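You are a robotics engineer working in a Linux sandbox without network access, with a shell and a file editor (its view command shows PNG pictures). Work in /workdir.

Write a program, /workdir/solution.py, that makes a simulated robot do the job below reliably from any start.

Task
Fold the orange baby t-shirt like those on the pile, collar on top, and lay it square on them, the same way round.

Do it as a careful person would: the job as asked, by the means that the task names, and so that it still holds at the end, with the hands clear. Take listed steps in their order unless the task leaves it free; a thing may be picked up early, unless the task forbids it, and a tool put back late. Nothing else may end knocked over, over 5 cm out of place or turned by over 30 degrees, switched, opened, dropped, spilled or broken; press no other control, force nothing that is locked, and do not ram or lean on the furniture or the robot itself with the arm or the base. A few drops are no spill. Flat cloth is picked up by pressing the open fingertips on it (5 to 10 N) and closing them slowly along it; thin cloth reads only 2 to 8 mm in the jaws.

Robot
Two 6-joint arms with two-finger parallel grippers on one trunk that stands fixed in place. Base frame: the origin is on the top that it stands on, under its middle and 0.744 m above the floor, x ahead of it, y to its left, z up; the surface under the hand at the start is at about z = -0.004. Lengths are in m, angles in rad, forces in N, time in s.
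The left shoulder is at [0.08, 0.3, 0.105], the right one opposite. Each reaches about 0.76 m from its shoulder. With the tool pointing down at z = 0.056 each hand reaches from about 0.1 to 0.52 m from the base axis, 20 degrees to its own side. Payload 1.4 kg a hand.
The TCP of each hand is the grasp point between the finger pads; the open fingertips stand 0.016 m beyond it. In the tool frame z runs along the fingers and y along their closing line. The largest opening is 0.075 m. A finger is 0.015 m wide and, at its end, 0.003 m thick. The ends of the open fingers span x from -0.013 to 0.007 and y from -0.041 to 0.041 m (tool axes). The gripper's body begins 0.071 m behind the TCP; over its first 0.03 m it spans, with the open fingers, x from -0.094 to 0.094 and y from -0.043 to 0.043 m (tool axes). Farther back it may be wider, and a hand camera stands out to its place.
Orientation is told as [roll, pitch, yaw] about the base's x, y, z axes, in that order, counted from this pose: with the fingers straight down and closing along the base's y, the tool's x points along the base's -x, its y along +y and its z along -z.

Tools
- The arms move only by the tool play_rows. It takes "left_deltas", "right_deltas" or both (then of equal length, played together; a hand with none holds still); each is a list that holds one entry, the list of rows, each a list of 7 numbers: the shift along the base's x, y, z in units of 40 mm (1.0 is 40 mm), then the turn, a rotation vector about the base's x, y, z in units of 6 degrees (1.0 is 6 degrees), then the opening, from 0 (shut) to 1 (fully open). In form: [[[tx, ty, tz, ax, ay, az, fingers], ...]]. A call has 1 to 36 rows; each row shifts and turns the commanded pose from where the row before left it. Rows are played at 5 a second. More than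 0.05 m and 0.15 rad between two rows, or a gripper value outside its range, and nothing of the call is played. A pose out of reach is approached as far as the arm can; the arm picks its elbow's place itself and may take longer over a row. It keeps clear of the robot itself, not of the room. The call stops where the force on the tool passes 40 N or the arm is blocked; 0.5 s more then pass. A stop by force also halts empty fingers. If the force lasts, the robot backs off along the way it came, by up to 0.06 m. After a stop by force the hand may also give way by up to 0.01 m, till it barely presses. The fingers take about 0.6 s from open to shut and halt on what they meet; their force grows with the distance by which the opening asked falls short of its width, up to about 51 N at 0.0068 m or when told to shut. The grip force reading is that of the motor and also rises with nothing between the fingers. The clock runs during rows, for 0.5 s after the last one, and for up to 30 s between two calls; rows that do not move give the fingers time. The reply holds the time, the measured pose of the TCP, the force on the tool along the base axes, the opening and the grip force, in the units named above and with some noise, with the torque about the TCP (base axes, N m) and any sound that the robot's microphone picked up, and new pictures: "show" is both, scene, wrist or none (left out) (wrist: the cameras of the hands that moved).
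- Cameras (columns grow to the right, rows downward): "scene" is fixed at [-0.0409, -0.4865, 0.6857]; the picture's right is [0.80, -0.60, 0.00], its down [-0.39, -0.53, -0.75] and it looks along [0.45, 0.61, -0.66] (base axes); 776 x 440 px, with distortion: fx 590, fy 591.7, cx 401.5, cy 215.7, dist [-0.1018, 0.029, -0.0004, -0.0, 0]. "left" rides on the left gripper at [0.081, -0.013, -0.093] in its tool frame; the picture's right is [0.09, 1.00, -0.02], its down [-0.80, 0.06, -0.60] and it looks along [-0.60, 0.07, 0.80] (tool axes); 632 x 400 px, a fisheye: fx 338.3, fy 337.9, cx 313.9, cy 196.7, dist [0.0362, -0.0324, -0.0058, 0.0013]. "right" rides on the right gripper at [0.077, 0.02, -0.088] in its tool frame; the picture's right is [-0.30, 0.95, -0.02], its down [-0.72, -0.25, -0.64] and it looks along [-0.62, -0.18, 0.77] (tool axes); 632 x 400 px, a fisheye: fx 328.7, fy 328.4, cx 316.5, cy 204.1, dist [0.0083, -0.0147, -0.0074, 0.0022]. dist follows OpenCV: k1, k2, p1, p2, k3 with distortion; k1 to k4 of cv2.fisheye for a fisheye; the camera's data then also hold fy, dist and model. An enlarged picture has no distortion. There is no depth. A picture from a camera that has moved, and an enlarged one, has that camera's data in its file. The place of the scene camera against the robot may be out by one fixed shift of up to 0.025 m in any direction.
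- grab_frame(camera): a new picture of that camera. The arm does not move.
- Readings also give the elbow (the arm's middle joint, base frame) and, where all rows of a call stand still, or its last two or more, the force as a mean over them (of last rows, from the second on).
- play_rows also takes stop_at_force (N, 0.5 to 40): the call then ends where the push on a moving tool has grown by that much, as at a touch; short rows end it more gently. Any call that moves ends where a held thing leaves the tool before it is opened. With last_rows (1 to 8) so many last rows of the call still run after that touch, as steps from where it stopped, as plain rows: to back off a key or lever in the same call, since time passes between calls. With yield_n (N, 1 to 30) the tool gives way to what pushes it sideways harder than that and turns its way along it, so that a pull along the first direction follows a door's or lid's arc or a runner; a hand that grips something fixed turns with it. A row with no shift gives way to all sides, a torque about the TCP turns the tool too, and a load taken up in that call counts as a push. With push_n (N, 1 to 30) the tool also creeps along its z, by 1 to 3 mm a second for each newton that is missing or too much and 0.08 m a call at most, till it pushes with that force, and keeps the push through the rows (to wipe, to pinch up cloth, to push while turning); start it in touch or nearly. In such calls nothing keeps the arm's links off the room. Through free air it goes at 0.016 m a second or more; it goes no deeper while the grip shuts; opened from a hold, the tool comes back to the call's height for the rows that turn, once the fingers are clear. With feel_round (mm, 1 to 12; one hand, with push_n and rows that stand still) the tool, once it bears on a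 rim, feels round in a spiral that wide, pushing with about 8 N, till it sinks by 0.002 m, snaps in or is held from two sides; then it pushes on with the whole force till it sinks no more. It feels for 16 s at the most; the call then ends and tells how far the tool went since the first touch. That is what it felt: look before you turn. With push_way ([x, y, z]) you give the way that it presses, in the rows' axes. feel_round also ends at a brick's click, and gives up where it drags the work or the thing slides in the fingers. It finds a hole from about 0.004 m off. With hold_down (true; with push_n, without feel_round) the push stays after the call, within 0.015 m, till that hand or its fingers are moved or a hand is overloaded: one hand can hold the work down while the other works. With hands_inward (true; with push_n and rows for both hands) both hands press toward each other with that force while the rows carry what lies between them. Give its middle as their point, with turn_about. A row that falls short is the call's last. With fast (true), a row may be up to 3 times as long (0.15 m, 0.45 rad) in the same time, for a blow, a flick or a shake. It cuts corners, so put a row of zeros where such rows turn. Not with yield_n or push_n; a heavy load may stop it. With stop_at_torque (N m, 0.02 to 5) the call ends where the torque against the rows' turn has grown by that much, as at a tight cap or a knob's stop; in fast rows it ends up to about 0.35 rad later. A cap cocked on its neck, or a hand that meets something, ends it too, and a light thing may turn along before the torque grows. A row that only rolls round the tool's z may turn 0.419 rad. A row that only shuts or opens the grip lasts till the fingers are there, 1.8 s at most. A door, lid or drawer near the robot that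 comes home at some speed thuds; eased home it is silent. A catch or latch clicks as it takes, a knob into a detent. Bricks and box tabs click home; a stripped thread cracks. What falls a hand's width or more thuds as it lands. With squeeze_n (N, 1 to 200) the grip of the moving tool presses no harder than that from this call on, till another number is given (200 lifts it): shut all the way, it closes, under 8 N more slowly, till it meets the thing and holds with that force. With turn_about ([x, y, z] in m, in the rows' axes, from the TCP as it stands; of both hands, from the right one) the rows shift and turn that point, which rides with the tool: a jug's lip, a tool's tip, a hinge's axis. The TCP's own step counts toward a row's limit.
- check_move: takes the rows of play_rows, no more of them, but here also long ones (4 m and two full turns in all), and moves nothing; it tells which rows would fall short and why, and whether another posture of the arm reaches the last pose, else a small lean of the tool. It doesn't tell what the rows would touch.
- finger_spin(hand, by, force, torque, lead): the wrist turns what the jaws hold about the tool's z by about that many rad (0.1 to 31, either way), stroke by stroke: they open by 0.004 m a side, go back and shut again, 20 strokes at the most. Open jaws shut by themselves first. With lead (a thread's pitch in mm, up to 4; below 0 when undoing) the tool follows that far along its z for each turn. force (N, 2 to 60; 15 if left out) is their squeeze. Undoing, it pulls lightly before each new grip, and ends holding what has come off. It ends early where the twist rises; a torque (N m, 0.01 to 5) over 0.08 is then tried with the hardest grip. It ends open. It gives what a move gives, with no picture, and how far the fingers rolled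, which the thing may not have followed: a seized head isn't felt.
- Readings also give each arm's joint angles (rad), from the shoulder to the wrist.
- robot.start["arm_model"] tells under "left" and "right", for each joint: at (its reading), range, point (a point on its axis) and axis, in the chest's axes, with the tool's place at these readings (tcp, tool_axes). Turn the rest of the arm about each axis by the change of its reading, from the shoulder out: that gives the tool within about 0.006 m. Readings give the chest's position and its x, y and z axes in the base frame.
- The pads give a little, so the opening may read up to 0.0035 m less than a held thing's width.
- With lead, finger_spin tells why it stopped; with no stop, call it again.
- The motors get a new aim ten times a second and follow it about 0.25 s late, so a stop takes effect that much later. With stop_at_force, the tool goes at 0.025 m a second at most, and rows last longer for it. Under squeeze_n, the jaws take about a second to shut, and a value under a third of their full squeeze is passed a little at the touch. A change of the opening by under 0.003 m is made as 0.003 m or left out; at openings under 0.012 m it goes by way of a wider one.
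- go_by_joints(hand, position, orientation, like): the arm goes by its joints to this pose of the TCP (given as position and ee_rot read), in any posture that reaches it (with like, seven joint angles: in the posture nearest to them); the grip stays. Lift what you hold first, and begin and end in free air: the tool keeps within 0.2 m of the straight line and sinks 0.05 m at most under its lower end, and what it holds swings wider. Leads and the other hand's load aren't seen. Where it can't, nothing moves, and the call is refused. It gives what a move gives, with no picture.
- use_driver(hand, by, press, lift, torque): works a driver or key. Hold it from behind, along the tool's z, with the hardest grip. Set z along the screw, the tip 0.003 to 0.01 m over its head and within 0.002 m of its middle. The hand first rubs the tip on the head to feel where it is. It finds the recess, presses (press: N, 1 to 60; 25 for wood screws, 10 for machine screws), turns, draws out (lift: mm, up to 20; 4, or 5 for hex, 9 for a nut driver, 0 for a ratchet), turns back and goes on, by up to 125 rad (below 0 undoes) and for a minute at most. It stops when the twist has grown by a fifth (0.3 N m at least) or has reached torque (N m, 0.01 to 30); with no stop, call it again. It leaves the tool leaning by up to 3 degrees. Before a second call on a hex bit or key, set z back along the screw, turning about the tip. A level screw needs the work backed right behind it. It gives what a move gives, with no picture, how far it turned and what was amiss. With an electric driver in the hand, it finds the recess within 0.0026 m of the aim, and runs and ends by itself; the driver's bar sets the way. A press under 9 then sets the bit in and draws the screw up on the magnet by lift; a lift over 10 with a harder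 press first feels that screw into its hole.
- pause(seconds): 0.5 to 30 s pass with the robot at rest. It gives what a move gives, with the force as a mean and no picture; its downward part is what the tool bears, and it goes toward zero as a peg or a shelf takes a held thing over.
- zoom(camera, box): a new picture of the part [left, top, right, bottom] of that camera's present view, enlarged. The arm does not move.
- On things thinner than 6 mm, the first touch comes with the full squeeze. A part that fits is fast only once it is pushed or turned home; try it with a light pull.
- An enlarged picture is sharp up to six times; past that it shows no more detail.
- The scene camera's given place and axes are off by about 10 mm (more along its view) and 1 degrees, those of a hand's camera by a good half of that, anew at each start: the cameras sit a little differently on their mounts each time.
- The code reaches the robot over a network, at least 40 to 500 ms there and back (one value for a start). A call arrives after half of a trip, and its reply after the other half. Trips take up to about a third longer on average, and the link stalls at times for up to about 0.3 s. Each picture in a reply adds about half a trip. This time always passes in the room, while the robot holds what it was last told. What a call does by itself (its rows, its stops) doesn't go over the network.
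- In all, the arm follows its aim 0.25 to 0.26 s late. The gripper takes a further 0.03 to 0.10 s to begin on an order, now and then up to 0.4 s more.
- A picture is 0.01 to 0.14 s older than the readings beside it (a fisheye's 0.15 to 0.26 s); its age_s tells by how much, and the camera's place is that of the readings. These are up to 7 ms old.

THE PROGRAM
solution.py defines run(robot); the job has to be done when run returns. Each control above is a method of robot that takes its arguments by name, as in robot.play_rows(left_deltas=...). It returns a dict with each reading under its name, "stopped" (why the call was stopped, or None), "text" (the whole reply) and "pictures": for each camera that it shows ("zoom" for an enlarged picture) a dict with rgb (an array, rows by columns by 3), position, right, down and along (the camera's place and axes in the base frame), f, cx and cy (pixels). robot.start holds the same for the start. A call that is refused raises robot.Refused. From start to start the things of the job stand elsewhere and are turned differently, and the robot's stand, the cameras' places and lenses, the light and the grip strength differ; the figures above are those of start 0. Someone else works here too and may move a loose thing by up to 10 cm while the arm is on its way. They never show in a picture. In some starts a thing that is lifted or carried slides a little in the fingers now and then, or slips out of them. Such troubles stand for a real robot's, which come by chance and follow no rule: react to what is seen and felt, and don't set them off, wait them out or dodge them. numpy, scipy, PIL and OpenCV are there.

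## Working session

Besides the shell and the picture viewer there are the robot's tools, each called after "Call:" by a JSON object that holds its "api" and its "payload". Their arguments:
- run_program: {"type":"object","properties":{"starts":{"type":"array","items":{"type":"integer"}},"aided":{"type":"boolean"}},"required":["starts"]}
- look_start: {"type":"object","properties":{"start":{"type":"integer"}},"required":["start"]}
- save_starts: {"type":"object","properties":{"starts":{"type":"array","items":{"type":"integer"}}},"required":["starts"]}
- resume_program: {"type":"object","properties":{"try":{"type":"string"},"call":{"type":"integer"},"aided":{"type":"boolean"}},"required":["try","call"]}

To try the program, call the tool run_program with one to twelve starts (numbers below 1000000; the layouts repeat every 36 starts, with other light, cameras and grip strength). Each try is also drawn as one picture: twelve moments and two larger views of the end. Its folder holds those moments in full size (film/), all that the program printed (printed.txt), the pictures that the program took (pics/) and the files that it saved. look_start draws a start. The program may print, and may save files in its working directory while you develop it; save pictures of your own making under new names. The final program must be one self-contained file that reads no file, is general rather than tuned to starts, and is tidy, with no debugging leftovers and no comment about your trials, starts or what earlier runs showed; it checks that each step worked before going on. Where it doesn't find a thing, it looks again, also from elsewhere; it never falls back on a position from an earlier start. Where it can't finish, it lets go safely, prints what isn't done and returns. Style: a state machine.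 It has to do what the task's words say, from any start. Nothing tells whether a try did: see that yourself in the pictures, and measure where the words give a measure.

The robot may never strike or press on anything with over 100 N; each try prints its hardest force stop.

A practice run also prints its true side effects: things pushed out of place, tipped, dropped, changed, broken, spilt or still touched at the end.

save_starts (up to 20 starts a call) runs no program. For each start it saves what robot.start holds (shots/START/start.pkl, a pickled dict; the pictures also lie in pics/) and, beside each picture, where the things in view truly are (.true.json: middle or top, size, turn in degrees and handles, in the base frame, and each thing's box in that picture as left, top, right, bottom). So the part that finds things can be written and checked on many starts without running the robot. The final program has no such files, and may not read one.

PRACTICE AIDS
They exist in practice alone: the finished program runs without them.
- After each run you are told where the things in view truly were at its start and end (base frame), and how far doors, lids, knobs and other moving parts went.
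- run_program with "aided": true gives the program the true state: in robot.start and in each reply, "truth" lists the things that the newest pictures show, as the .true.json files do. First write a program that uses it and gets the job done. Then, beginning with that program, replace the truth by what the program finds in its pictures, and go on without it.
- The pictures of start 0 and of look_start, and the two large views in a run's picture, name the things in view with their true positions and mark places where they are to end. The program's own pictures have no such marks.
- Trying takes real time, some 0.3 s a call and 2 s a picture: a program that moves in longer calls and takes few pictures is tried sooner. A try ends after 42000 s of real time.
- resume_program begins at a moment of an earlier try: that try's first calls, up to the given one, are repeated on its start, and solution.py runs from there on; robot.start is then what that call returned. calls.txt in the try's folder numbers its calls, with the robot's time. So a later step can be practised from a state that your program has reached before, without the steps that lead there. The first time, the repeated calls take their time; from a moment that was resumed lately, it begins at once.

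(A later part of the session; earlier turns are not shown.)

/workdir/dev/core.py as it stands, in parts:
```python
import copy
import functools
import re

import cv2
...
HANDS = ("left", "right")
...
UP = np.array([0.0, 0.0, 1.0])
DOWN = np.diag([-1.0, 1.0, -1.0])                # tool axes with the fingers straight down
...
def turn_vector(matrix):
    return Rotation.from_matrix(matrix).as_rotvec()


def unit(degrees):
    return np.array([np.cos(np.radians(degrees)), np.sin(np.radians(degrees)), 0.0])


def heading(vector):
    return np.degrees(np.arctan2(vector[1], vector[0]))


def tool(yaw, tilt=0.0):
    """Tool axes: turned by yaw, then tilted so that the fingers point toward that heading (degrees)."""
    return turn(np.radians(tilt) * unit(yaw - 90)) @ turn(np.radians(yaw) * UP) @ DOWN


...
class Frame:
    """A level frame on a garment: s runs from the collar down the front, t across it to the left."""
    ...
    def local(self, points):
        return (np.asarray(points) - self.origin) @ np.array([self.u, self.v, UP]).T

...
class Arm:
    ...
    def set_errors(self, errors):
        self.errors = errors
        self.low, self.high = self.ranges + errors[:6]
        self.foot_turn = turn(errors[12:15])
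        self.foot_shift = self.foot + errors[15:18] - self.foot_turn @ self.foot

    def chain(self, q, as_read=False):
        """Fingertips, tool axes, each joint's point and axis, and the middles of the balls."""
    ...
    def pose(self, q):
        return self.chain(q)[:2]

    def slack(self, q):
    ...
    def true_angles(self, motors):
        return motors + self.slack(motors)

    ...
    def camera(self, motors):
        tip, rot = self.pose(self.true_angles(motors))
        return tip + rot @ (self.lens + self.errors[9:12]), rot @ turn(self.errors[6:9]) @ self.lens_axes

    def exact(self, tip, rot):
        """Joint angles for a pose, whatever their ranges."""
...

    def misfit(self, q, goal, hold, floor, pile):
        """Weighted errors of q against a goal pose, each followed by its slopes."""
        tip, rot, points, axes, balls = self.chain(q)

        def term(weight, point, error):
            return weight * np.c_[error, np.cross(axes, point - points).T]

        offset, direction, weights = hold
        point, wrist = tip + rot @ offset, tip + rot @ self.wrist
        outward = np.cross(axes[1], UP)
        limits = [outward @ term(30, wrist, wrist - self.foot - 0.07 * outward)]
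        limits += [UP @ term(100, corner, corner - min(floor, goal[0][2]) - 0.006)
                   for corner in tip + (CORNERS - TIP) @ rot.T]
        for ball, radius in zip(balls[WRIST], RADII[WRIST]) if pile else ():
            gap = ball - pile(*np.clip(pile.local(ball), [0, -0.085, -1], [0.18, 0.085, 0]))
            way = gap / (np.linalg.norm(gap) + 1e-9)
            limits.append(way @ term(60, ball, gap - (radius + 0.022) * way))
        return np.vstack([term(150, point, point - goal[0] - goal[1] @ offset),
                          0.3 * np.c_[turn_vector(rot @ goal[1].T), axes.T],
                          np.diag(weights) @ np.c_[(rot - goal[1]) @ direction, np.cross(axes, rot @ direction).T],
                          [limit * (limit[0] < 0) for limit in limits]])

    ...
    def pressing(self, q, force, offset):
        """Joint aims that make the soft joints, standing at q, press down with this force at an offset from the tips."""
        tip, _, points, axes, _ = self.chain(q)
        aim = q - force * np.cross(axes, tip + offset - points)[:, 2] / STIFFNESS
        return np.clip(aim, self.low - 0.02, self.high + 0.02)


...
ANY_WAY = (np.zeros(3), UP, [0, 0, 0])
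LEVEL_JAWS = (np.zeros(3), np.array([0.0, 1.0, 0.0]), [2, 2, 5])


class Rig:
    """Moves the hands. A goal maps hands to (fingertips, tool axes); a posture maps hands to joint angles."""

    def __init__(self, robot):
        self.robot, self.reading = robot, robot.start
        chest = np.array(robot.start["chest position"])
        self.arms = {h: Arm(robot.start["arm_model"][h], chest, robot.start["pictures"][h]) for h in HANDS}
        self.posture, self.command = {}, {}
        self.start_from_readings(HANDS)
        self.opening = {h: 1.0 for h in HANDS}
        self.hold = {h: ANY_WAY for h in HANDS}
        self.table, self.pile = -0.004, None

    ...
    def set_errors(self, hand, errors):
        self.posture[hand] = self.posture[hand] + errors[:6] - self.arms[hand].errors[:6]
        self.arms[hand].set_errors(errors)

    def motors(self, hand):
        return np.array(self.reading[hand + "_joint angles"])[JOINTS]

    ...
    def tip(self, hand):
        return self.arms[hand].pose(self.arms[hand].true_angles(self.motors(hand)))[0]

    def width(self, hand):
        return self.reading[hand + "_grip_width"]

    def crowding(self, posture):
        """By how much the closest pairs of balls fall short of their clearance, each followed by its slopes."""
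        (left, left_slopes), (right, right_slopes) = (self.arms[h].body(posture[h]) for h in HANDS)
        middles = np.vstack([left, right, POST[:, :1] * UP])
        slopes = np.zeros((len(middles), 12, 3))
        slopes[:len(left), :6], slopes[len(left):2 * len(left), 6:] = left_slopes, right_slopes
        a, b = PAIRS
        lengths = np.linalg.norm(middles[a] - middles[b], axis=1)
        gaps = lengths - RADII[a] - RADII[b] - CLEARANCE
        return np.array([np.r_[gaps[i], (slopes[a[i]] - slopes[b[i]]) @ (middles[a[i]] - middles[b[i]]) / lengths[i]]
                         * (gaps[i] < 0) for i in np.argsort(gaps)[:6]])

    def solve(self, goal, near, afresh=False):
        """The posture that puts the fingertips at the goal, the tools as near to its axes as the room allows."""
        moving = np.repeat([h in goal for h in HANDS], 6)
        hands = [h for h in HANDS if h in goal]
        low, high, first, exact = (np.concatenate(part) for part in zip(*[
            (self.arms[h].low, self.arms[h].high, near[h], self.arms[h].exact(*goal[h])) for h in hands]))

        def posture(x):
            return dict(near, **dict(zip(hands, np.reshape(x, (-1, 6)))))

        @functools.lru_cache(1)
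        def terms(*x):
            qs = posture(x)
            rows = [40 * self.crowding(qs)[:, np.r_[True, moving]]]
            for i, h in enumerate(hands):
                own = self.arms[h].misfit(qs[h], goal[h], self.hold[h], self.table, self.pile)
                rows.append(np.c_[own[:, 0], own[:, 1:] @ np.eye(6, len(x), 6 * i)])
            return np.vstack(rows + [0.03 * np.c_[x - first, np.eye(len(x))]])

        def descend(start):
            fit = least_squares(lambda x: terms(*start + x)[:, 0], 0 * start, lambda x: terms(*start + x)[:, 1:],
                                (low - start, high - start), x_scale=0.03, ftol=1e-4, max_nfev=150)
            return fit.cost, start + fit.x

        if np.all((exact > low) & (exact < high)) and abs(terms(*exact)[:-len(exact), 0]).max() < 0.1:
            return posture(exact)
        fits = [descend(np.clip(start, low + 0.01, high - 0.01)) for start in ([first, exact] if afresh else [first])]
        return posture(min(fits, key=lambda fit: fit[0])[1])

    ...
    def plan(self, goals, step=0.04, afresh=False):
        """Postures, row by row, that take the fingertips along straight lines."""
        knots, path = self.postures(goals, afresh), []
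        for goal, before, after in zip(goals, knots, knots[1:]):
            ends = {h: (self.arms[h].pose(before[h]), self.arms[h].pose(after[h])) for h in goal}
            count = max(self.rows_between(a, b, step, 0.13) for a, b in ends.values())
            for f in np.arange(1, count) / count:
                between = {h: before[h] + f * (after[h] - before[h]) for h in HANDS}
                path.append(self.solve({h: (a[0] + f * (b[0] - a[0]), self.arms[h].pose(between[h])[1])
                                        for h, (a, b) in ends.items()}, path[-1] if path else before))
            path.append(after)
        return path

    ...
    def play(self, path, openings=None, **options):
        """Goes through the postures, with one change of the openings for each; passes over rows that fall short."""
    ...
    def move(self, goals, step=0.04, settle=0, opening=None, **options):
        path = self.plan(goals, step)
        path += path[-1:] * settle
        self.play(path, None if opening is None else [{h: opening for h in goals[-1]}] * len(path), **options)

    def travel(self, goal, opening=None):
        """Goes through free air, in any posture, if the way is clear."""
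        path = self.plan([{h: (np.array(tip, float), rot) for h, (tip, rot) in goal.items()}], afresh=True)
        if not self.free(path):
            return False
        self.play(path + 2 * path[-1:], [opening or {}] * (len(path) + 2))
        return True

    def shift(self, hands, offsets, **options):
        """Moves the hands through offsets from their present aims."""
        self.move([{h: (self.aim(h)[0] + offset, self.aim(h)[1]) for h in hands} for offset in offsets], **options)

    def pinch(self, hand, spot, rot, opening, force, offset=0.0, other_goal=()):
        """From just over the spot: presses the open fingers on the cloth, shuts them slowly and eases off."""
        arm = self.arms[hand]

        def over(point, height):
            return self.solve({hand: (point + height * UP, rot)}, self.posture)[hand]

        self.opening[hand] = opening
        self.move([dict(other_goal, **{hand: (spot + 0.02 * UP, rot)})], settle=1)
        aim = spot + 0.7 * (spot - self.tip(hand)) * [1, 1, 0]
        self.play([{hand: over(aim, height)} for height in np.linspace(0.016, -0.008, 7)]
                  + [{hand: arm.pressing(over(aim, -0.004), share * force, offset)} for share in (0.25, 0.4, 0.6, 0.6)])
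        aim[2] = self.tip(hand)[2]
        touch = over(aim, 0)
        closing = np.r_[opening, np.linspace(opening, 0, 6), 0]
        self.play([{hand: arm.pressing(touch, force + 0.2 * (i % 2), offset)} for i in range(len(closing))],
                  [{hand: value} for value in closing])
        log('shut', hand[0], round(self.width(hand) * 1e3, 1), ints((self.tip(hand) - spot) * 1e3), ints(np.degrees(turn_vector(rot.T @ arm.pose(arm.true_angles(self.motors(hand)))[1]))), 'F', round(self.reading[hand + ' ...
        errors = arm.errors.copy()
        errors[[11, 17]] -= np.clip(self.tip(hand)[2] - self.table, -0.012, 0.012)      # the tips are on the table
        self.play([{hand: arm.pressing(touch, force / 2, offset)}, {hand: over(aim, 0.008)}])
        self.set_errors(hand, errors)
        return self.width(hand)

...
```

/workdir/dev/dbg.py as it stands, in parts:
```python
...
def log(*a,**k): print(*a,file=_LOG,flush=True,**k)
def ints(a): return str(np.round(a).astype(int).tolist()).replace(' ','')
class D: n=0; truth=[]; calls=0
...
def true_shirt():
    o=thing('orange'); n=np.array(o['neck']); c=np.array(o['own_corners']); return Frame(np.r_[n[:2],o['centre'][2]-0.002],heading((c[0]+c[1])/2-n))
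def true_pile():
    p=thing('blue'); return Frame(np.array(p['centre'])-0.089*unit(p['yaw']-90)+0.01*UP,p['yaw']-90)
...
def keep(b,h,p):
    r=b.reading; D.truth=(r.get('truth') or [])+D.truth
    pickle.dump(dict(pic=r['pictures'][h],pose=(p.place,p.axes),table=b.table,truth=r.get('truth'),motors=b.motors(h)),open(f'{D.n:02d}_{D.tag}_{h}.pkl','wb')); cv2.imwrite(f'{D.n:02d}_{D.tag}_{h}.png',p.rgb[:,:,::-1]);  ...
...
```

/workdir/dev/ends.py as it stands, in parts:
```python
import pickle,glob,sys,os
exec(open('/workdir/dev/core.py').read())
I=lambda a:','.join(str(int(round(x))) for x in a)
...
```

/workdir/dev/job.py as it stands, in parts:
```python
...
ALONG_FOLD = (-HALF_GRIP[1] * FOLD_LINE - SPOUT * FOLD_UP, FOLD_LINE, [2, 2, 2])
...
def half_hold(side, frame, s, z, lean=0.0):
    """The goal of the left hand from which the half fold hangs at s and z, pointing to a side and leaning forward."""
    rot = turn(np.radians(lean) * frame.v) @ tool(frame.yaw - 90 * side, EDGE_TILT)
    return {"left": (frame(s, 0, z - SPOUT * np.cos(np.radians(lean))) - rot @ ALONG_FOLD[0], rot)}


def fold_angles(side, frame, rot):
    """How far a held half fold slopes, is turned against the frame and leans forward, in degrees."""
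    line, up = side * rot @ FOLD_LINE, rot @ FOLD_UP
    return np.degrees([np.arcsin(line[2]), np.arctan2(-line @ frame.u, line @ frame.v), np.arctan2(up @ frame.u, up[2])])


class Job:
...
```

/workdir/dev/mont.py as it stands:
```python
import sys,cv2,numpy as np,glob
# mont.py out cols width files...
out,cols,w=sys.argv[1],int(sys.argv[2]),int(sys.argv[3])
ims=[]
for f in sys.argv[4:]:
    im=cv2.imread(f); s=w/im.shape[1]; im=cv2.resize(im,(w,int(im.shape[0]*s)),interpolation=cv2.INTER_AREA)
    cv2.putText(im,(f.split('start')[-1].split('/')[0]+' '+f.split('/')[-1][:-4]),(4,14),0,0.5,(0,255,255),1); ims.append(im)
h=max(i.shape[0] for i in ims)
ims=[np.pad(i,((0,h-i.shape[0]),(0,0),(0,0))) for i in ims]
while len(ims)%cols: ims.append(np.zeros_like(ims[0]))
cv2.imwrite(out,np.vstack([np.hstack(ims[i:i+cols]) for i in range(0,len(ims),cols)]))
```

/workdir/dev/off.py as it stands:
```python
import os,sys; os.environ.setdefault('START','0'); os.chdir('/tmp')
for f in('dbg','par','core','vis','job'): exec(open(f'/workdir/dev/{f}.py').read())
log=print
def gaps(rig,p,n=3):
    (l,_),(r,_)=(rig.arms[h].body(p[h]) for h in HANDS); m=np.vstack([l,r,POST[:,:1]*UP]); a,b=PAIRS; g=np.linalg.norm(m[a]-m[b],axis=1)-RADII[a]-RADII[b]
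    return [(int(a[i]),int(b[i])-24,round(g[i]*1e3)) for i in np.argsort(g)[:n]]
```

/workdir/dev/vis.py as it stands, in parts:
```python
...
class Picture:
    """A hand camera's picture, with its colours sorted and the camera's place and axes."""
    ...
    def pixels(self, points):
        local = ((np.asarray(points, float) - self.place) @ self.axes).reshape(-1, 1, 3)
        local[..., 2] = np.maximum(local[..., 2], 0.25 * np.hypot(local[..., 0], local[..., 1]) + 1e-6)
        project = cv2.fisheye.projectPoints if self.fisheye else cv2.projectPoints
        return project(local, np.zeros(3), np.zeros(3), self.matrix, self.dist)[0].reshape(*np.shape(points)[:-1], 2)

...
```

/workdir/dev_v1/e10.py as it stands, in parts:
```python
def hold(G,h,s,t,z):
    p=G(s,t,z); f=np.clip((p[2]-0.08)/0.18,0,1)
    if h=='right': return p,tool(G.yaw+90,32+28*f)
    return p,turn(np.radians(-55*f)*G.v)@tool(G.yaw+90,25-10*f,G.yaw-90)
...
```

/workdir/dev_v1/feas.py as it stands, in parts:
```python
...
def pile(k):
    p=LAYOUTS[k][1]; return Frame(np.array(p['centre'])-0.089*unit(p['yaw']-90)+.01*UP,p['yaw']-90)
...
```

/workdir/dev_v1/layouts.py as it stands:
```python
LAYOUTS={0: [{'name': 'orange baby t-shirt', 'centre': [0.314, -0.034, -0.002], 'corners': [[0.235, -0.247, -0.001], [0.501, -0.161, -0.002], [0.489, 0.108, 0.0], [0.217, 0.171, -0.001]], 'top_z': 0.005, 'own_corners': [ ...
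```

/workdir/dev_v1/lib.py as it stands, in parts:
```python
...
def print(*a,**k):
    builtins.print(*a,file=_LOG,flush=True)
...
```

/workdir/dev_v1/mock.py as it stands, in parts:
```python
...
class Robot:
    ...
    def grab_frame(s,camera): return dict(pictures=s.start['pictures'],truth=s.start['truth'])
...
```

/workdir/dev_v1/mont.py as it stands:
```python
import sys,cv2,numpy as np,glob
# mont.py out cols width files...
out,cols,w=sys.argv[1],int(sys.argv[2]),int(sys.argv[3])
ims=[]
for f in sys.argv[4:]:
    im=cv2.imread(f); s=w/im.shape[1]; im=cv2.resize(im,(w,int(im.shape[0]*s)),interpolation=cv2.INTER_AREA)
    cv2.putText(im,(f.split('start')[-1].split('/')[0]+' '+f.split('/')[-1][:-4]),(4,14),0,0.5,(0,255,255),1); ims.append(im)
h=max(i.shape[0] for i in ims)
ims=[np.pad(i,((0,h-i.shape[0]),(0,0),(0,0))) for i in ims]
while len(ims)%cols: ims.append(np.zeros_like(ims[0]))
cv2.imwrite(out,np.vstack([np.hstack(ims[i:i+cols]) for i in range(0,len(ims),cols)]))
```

```bash
cd /workdir && cat > dev/feas5.py <<'E'
exec(open('/workdir/dev/off.py').read()); exec(open('/workdir/dev/layouts.py').read())
class R:
    def check_move(**k): return dict(text='')
K=eval(sys.argv[1])
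for k in map(int,sys.argv[2:]):
    R.start=pickle.load(open(f'/workdir/shots/{k}/start.pkl','rb')); D.truth=LAYOUTS[k]; j=Job(R); rig=j.rig; P=rig.pile=true_pile(); rig.table=true_shirt().origin[2]; arm=rig.arms['left']
    print(k,ints(P.local(arm.foot)[:2]*1e3),round(P.yaw))
    for w in ([2,2,2],[1,1,2],[.6,.6,2],[.3,.3,2]):
        out=[]; rig.hold['left']=(*ALONG_FOLD[:2],w); near=dict(rig.posture,left=np.radians([22,-23,107,82,124,-105]))
        for s,t,z in K:
            g=half_hold(1,Frame(P(0,t),P.yaw),s,z,0); near=rig.solve(g,near); q=near['left']
            out.append(ints(fold_angles(1,P,arm.pose(q)[1])))
        print('  ',w[0],*out)
E
python3 dev/feas5.py "[(.1,0,.19),(.03,0,.175),(-.045,0,.175),(-.045,0,.125),(-.045,0,.10),(.035,0,.118),(.035,0,.09),(.1,0,.07)]" 16 18 15 26 3
```

```text
16 [-8,-193] -40
   2 [9,11,10] [18,15,21] [31,17,43] [19,2,63] [10,5,69] [11,5,42] [6,2,54] [2,2,45]
   1 [3,16,4] [6,27,9] [11,44,16] [15,24,44] [10,5,69] [6,16,33] [4,8,49] [2,7,34]
   0.6 [1,17,3] [3,30,5] [4,51,7] [6,42,24] [7,29,45] [3,21,27] [2,16,41] [1,13,18]
   0.3 [0,17,2] [1,32,3] [2,53,4] [2,47,18] [2,41,30] [1,27,15] [1,27,15] [0,16,7]
18 [74,-241] -33
   2 [27,16,42] [29,14,63] [28,34,62] [17,29,71] [17,34,65] [14,7,75] [9,13,73] [4,1,76]
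   1 [7,38,11] [12,49,21] [28,34,62] [17,30,71] [12,38,64] [14,7,75] [8,15,72] [4,4,73]
   0.6 [3,41,6] [4,56,9] [4,73,8] [7,66,21] [12,38,64] [6,46,29] [8,15,72] [3,18,58]
   0.3 [1,42,4] [1,58,6] [2,75,4] [2,71,11] [2,68,17] [1,51,20] [1,49,26] [1,38,17]
15 [-47,-160] -29
   2 [2,3,2] [8,9,5] [17,22,6] [16,12,22] [11,6,35] [4,3,25] [2,1,32] [1,1,13]
   1 [1,4,1] [3,13,1] [8,31,2] [8,23,18] [7,15,32] [2,6,23] [1,5,25] [0,3,7]
   0.6 [0,4,1] [1,15,-1] [4,36,-2] [4,28,14] [4,21,28] [1,9,15] [1,9,16] [0,3,4]
   0.3 [0,4,1] [1,16,-1] [2,38,-4] [1,31,12] [1,26,23] [0,12,7] [0,12,7] [0,4,2]
26 [-77,-189] -8
   2 [3,5,8] [8,9,14] [18,16,21] [13,7,39] [8,3,51] [4,4,33] [2,2,42] [1,2,24]
   1 [1,6,6] [3,14,8] [7,28,9] [7,18,29] [6,11,44] [2,7,29] [2,7,31] [1,5,12]
   0.6 [0,7,5] [1,15,7] [3,31,4] [3,24,23] [3,18,36] [1,12,16] [1,12,16] [0,7,5]
   0.3 [0,7,2] [0,16,6] [1,33,3] [1,28,16] [1,28,17] [0,15,6] [0,15,6] [0,7,2]
3 [-99,-220] -11
   2 [4,8,11] [9,11,21] [18,13,32] [13,5,49] [8,2,58] [6,5,38] [4,3,47] [2,2,36]
   1 [1,9,8] [3,16,13] [6,27,15] [7,18,35] [6,11,49] [2,10,32] [2,8,39] [1,7,19]
   0.6 [0,10,6] [1,17,11] [2,30,10] [3,25,28] [2,20,40] [1,15,18] [1,15,18] [0,10,7]
   0.3 [0,11,2] [0,19,6] [1,32,8] [1,30,13] [1,30,14] [0,18,6] [0,18,6] [0,11,2]
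```

```bash
cd /workdir && python3 dev/mont.py dev/m.png 4 340 runs/042_start{146,149,151,155,160,163,164,170}/*_over_left.png; for r in 042 043; do for h in l r; do grep -h "shut $h" runs/${r}_*/log.txt | sed 's/.*shut . //' | awk '{printf "%s ",$1}'; echo; done; done;  grep -h '^again' runs/04[23]_*/log.txt | awk '{printf "%s%s%s%s ",$2,$3,$4,$5}'
```

```text
3.3 6.3 3.4 7.1 3.4 7.7 3.1 7.1 3.1 6.4 3.1 6.8 3.4 5.5 5.8 7.6 3.1 7.4 3.3 6.6 3.4 3.1 5.3 
2.7 3.1 3.0 3.1 2.9 3.1 2.8 2.9 3.1 3.3 3.0 2.9 
3.9 7.0 3.1 7.0 3.4 8.3 3.2 8.3 3.4 7.2 3.4 7.2 3.4 6.4 3.4 6.5 3.4 6.8 3.2 6.6 3.4 6.3 3.9 7.3 
2.8 2.6 3.1 3.2 3.0 2.9 3.4 3.1 3.0 3.4 2.9 4.4 
l0.82[-2,-3]0 r0.76[-15,4]1 l0.84[-3,-5]0 r0.75[-17,1]1 l0.82[-2,-5]0 r0.85[-17,-3]1 l0.91[-3,1]0 r0.83[-10,1]2 l0.82[0,-6]1 r0.72[-20,-1]0 l0.87[-3,0]0 r0.96[-26,9]1 l0.88[-4,2]0 r0.91[-9,-7]3 l0.92[-5,2]0 r1.0[-5,-2]2 l0.83[-5,0]0 r0.89[-7,-1]2 l0.86[-4,0]0 r0.74[-12,-2]2 l0.87[-4,3]-1 r0.78[-14,9]2 l0.87[-3,-1]0 r0.78[-18,4]1 l0.82[-3,0]0 r0.63[-11,-2]1 l0.87[-3,-1]0 r0.97[-24,5]1 l0.91[-4,2]0 r0.96[-10,-11]2 l0.9[-6,2]0 r1.0[-6,-2]2 l0.87[-4,2]-1 r0.78[-14,9]2 l0.87[-4,-1]0 r0.75[-17,3]1 l0.82[-3,0]0 r0.84[-14,1]1 l0.83[-2,-1]0 r0.75[-26,3]1 l0.96[-1,0]0 r1.0[-9,-9]2 l0.95[-6,3]0 r1.0[-5,-6]2 l0.88[-5,2]-1 r0.72[-11,4]1 l0.85[-3,0]0 r0.75[-18,5]1 
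```

View /workdir/dev/m.png

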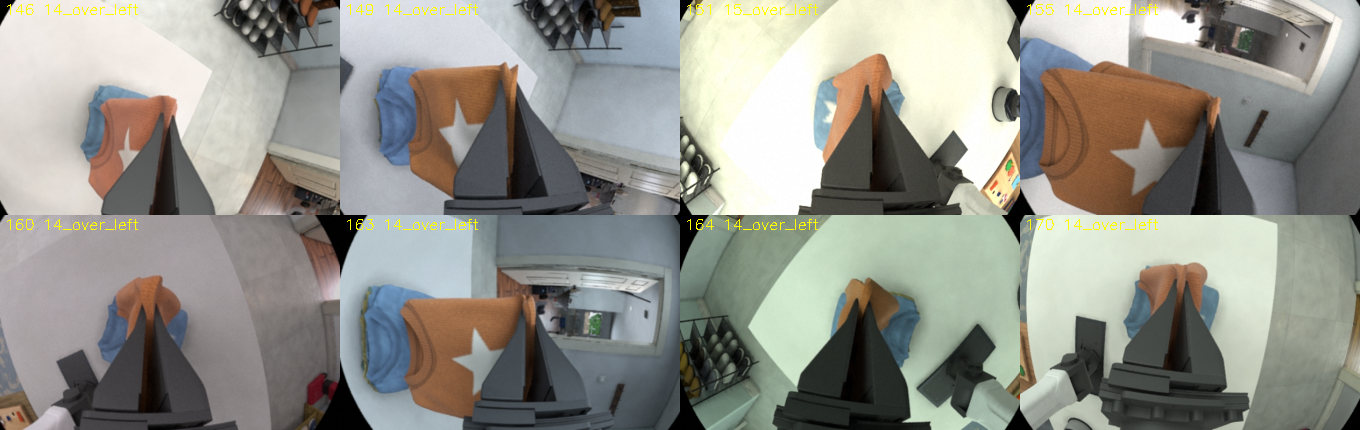

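```bash
cd /workdir && mkdir -p dev_v2 && cp dev/{core,vis,job,par,dbg}.py dev_v2/ && python3 - <<'E'
c=open('dev/core.py').read()
def rep(a,b,n=1):
    global c
    assert c.count(a)>=1,a
    c=c.replace(a,b)
rep("import copy\nimport functools\nimport re\n",'''"""Folds the orange baby t-shirt and lays it on the pile.

Both hands pinch the flat shirt along its right fold line, lift it and lay it down again so that both sides and
sleeves end up underneath. The left hand then pinches that strip across its middle with the long edges of its
fingers. Lifted there, the strip hangs folded in half, and is laid on the pile with the collar on top.
"""
import copy
import functools
import re
from collections import Counter, namedtuple
''')
rep("def misfit(self, q, goal, hold, floor, pile):","def misfit(self, q, goal, floor, pile):")
rep("offset, direction, weights = hold\n","offset, direction, weights = goal.care\n")
rep("min(floor, goal[0][2])","min(floor, goal.tip[2])")
rep("point - goal[0] - goal[1] @ offset","point - goal.tip - goal.rot @ offset")
rep("turn_vector(rot @ goal[1].T)","turn_vector(rot @ goal.rot.T)")
rep("(rot - goal[1]) @ direction","(rot - goal.rot) @ direction")
rep('''LEVEL_JAWS = (np.zeros(3), np.array([0.0, 1.0, 0.0]), [2, 2, 5])
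''','''LEVEL_JAWS = (np.zeros(3), np.array([0.0, 1.0, 0.0]), [2, 2, 5])
Pose = namedtuple("Pose", "tip rot care", defaults=[ANY_WAY])
''')
rep("A goal maps hands to (fingertips, tool axes); a posture","A goal maps hands to poses; a posture")
rep("        self.hold = {h: ANY_WAY for h in HANDS}\n","")
rep("        return self.chain(q)[:2]\n","        return Pose(*self.chain(q)[:2])\n")
rep("self.arms[h].exact(*goal[h]))","self.arms[h].exact(goal[h].tip, goal[h].rot))")
rep("goal[h], self.hold[h], self.table","goal[h], self.table")
rep("{h: (a[0] + f * (b[0] - a[0]), self.arms[h].pose(between[h])[1])\n","{h: Pose(a.tip + f * (b.tip - a.tip), self.arms[h].pose(between[h]).rot, goal[h].care)\n")
rep("self.plan([{h: (np.array(tip, float), rot) for h, (tip, rot) in goal.items()}], afresh=True)","self.plan([goal], afresh=True)")
rep("def shift(self, hands, offsets, **options):","def shift(self, hands, offsets, care=ANY_WAY, **options):")
rep("{h: (self.aim(h)[0] + offset, self.aim(h)[1]) for h in hands} for offset in offsets]","{h: Pose(self.aim(h).tip + offset, self.aim(h).rot, care) for h in hands}\n                   for offset in offsets]")
rep("self.arms[hand].true_angles(self.motors(hand)))[0]","self.arms[hand].true_angles(self.motors(hand))).tip")
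rep('''    def crowding(self''','''    def holds(self, hand):
        return self.opening[hand] == 0 and 0.001 < self.width(hand) < 0.02

    def crowding(self''')
a=c.index("    def pinch(self"); 
c=c[:a]+'''    def pinch(self, hand, pose, force, offset=0.0, other_goal=()):
        """From just over the pose: presses the open fingers on the cloth, shuts them slowly and eases off."""
        arm, spot = self.arms[hand], pose.tip

        def over(point, height):
            return self.solve({hand: pose._replace(tip=point + height * UP)}, self.posture)[hand]

        self.move([dict(other_goal, **{hand: pose._replace(tip=spot + 0.02 * UP)})], settle=1)
        aim = spot + 0.7 * (spot - self.tip(hand)) * [1, 1, 0]
        self.play([{hand: over(aim, height)} for height in np.linspace(0.016, -0.008, 7)]
                  + [{hand: arm.pressing(over(aim, -0.004), share * force, offset)} for share in (0.25, 0.4, 0.6, 0.6)])
        aim[2] = self.tip(hand)[2]
        touch = over(aim, 0)
        closing = self.opening[hand] * np.r_[1, np.linspace(1, 0, 6), 0]
        self.play([{hand: arm.pressing(touch, force + 0.2 * (i % 2), offset)} for i in range(len(closing))],
                  [{hand: value} for value in closing])
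        log('shut', hand[0], round(self.width(hand) * 1e3, 1), ints((self.tip(hand) - spot) * 1e3), ints(np.degrees(turn_vector(pose.rot.T @ arm.pose(arm.true_angles(self.motors(hand)))[1]))), 'F', round(self.reading[hand + '_ft_force'][2]))  #DEV
        errors = arm.errors.copy()
        errors[[11, 17]] -= np.clip(self.tip(hand)[2] - self.table, -0.012, 0.012)      # the tips are on the table
        self.play([{hand: arm.pressing(touch, force / 2, offset)}, {hand: over(aim, 0.008)}])
        if self.holds(hand):
            self.set_errors(hand, errors)
        return self.width(hand)

    def let_go(self, hands, away=0.0, opening=0.2):
        """Opens and draws the fingers off the cloth along away, then up."""
        self.shift(hands, [0.0005 * i * UP for i in (1, 2, 3)], opening=opening)
        self.shift(hands, [away + 0.008 * UP, 1.3 * away + 0.06 * UP], step=0.02)

    def picture(self, hand):
        self.reading = dict(self.reading, **self.robot.grab_frame(camera=hand))
        keep(self, hand, Picture(self.reading["pictures"][hand], self.arms[hand].camera(self.motors(hand))))  #DEV
        return Picture(self.reading["pictures"][hand], self.arms[hand].camera(self.motors(hand)))

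    def viewpoint(self, hand, target, yaw, distance):
        """A pose from which the hand's camera, facing along yaw, sees the target."""
        arm = self.arms[hand]
        sight = arm.lens_axes @ [0.0, -0.22, 0.975]          # the middle of the view above the fingers
        rot = tool(yaw - heading(DOWN @ arm.lens_axes[:, 2]))
        for _ in range(4):
            tip = target - rot @ (arm.lens + distance * sight)
            tip[2] = max(tip[2], self.table + 0.12, target[2] + 0.07)
            rot = arm.pose(self.solve({hand: Pose(tip, rot)}, self.posture)[hand]).rot
        return Pose(tip, rot)

    def look(self, hand, target, yaw, distance=0.31):
        """A picture of the target; None if the hand can't go where it is taken from."""
        there = self.travel({hand: self.viewpoint(hand, target, yaw, distance)}, {hand: 1.0})
        return self.picture(hand) if there else None
'''
open('dev/core.py','w').write(c)
E
cat > dev/t6.py <<'E'
import os,sys; os.environ.setdefault('START','0'); os.chdir('/tmp')
for f in('dbg','core','vis'): exec(open(f'/workdir/dev/{f}.py').read())
exec(open('/workdir/dev/layouts.py').read())
class R: pass
for k in (22,12,15,16,5,18,11,2,24,7):
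    R.start=pickle.load(open(f'/workdir/shots/{k}/start.pkl','rb')); D.truth=LAYOUTS[k]; rig=Rig(R); P=true_pile(); rig.pile=Frame(P(0,0,.035),P.yaw); arm=rig.arms['left']; out=[]
    c=P(.089,0,.025); f=heading(c-arm.foot); C=np.array([P(s,t,.02) for s in(-.01,.19) for t in(-.09,.09)])
    for d in (0,60,-60,100,-100):
        g=rig.viewpoint('left',c,f+d,.29); q=rig.solve({'left':g},rig.posture,True)['left']; p=Picture(R.start['pictures']['left'],arm.camera(q)); uv=p.pixels(C)
        v=p.place-c; out.append(f'{d}: in{int(((uv>0)&(uv<[632,400])).all(1).sum())} v{int(uv[:,1].max())} el{np.degrees(np.arcsin(v[2]/np.linalg.norm(v))):.0f} az{(heading(v)-P.yaw)%360:.0f} |')
    print(k,*out)
E
python3 dev/t6.py
```

```text
Traceback (most recent call last):
  File "/workdir/dev/t6.py", line 9, in <module>
    g=rig.viewpoint('left',c,f+d,.29); q=rig.solve({'left':g},rig.posture,True)['left']; p=Picture(R.start['pictures']['left'],arm.camera(q)); uv=p.pixels(C)
                                                                                                                               ~~~~~~~~~~^^^
  File "<string>", line 166, in camera
ValueError: too many values to unpack (expected 2)
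```

```bash
cd /workdir && sed -i 's/tip, rot = self.pose(self.true_angles(motors))/tip, rot, _ = self.pose(self.true_angles(motors))/' dev/core.py && grep -n '\.pose(' dev/core.py dev/vis.py | cut -c1-120 && cat >> dev/t6.py <<'E'
    out=[]
    sight = arm.lens_axes @ [0.0, -0.22, 0.975]
    for d in (100,-100):
      for r,z in ((0.0,.27),(.06,.25)):
        place=c-r*unit(f+d)+z*UP-.03*unit(f); rot=tool(f+d-heading(DOWN @ arm.lens_axes[:, 2])); w=(c-place)/np.linalg.norm(c-place); rot=Rotation.align_vectors([w],[rot@sight])[0].as_matrix()@rot
        g=Pose(place-rot@arm.lens,rot,(arm.lens,sight,[3,3,3])); q=rig.solve({'left':g},rig.posture,True)['left']; p=Picture(R.start['pictures']['left'],arm.camera(q)); uv=p.pixels(C)
        v=p.place-c; out.append(f'{d}: in{int(((uv>0)&(uv<[632,400])).all(1).sum())} v{int(uv[:,1].max())} el{np.degrees(np.arcsin(v[2]/np.linalg.norm(v))):.0f} az{(heading(v)-P.yaw)%360:.0f} tip{arm.pose(q).tip[2]:.2f} |')
    print('   ',*out)
E
python3 dev/t6.py
```

```text
dev/core.py:166:        tip, rot, _ = self.pose(self.true_angles(motors))
dev/core.py:251:        return self.arms[hand].pose(self.posture[hand])
dev/core.py:254:        return self.arms[hand].pose(self.arms[hand].true_angles(self.motors(hand))).tip
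dev/core.py:314:            ends = {h: (self.arms[h].pose(before[h]), self.arms[h].pose(after[h])) for h in goal}
dev/core.py:318:                path.append(self.solve({h: Pose(a.tip + f * (b.tip - a.tip), self.arms[h].pose(between[h
dev/core.py:405:        log('shut', hand[0], round(self.width(hand) * 1e3, 1), ints((self.tip(hand) - spot) * 1e3), ints
dev/core.py:431:            rot = arm.pose(self.solve({hand: Pose(tip, rot)}, self.posture)[hand]).rot
22 0: in3 v112 el20 az218 | 60: in4 v219 el28 az200 | -60: in2 v110 el32 az216 | 100: in3 v107 el22 az214 | -100: in3 v124 el38 az209 |
    100: in4 v306 el84 az199 tip0.23 | 100: in3 v276 el76 az273 tip0.21 | -100: in4 v306 el84 az199 tip0.23 | -100: in4 v318 el76 az128 tip0.21 |
12 0: in3 v157 el30 az220 | 60: in3 v203 el34 az213 | -60: in3 v153 el38 az210 | 100: in3 v152 el32 az218 | -100: in3 v228 el58 az162 |
    100: in4 v297 el84 az208 tip0.21 | 100: in3 v247 el76 az281 tip0.19 | -100: in3 v287 el84 az210 tip0.21 | -100: in3 v232 el76 az138 tip0.20 |
15 0: in4 v183 el32 az232 | 60: in3 v178 el34 az232 | -60: in3 v172 el33 az233 | 100: in4 v194 el40 az244 | -100: in4 v197 el32 az231 |
    100: in4 v325 el84 az228 tip0.21 | 100: in4 v274 el76 az301 tip0.21 | -100: in4 v304 el84 az231 tip0.21 | -100: in4 v265 el76 az158 tip0.20 |
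16 0: in4 v174 el32 az247 | 60: in4 v174 el32 az247 | -60: in4 v176 el32 az246 | 100: in4 v165 el37 az247 | -100: in4 v160 el35 az247 |
    100: in4 v292 el84 az242 tip0.22 | 100: in3 v273 el76 az315 tip0.21 | -100: in4 v264 el84 az244 tip0.22 | -100: in3 v264 el76 az172 tip0.21 |
5 0: in4 v165 el30 az183 | 60: in3 v200 el42 az207 | -60: in4 v190 el29 az182 | 100: in4 v228 el58 az233 | -100: in3 v184 el37 az162 |
    100: in3 v278 el84 az177 tip0.22 | 100: in3 v258 el76 az249 tip0.20 | -100: in4 v289 el84 az178 tip0.21 | -100: in3 v268 el76 az105 tip0.20 |
18 0: in4 v179 el30 az272 | 60: in3 v205 el43 az298 | -60: in3 v208 el45 az238 | 100: in4 v238 el58 az324 | -100: in4 v238 el62 az210 |
    100: in3 v277 el84 az266 tip0.22 | 100: in3 v265 el76 az338 tip0.21 | -100: in3 v278 el84 az267 tip0.22 | -100: in3 v261 el76 az195 tip0.21 |
11 0: in4 v183 el41 az262 | 60: in3 v212 el49 az302 | -60: in3 v208 el51 az222 | 100: in3 v226 el59 az334 | -100: in3 v227 el61 az193 |
    100: in3 v264 el84 az262 tip0.22 | 100: in3 v250 el76 az335 tip0.20 | -100: in3 v271 el84 az263 tip0.21 | -100: in3 v256 el76 az191 tip0.20 |
2 0: in4 v209 el41 az197 | 60: in4 v224 el48 az230 | -60: in3 v234 el52 az164 | 100: in3 v258 el62 az254 | -100: in4 v217 el64 az138 |
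    100: in3 v288 el84 az197 tip0.21 | 100: in3 v279 el76 az271 tip0.20 | -100: in4 v242 el84 az200 tip0.21 | -100: in4 v233 el76 az126 tip0.20 |
24 0: in4 v192 el33 az251 | 60: in3 v231 el43 az284 | -60: in4 v221 el45 az218 | 100: in4 v255 el57 az307 | -100: in3 v256 el59 az195 |
    100: in3 v282 el84 az251 tip0.22 | 100: in3 v278 el76 az325 tip0.20 | -100: in3 v291 el84 az254 tip0.22 | -100: in3 v286 el76 az180 tip0.21 |
7 0: in4 v181 el33 az148 | 60: in3 v215 el47 az182 | -60: in4 v207 el45 az118 | 100: in3 v211 el60 az211 | -100: in3 v235 el60 az96 |
    100: in4 v242 el84 az148 tip0.22 | 100: in3 v224 el76 az220 tip0.21 | -100: in3 v252 el84 az149 tip0.22 | -100: in3 v254 el76 az77 tip0.21 |
```

```bash
cd /workdir && for d in runs/042_* runs/043_*; do echo -n "${d##*start}:$(grep '^shirt' $d/log.txt | cut -d' ' -f2)$(grep '^pile \[' $d/log.txt | cut -d' ' -f2)$(grep '^pile fit' $d/log.txt | tail -1 | cut -d' ' -f5) "; done
```

```text
146:[13,-1,0,-1][9,-8,-6,0]0.0538 149:[-7,0,4,0][-9,11,2,0]0.0582 150:[-6,2,2,0][-8,1,-3,1]0.0548 151:[1,0,-1,0][-4,10,-5,-1]0.0556 155:[8,1,-1,-1][3,5,-3,1]0.0574 159:[7,-3,-3,-1][5,6,-12,0]0.0507 160:[-2,0,0,0][-3,-4,-5,2]0.0544 162:[-9,2,-1,1][-8,-1,-6,3]0.0547 163:[2,1,-4,1][-5,2,-7,3]0.0568 164:[-12,0,6,0][-7,2,-2,-1]0.0524 166:[-5,1,-1,-1][-3,3,-6,0]0.054 170:[-2,1,0,-1][-7,2,-7,0]0.0531 147:[-4,2,3,1][-14,3,-3,2]0.0541 159:[7,-3,-3,-1][5,6,-14,0]0.0492 160:[-2,0,0,0][-3,-3,-8,2]0.0526 162:[-9,2,-1,1][-8,-1,-5,3]0.0554 166:[-5,1,-1,-1][-3,3,-6,0]0.0538 170:[-2,0,0,-1][-7,1,-7,0]0.053 183:[-4,3,2,1][-13,0,-2,2]0.0557 195:[7,-4,-1,-1][5,5,-8,0]0.0524 196:[-3,1,1,0][-2,-1,-6,1]0.0534 198:[-10,0,-1,2][-10,-4,-8,4]0.0539 202:[-6,1,0,0][-4,3,-7,0]0.0528 206:[-3,1,-1,-1][-6,0,-6,0]0.0552 
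```

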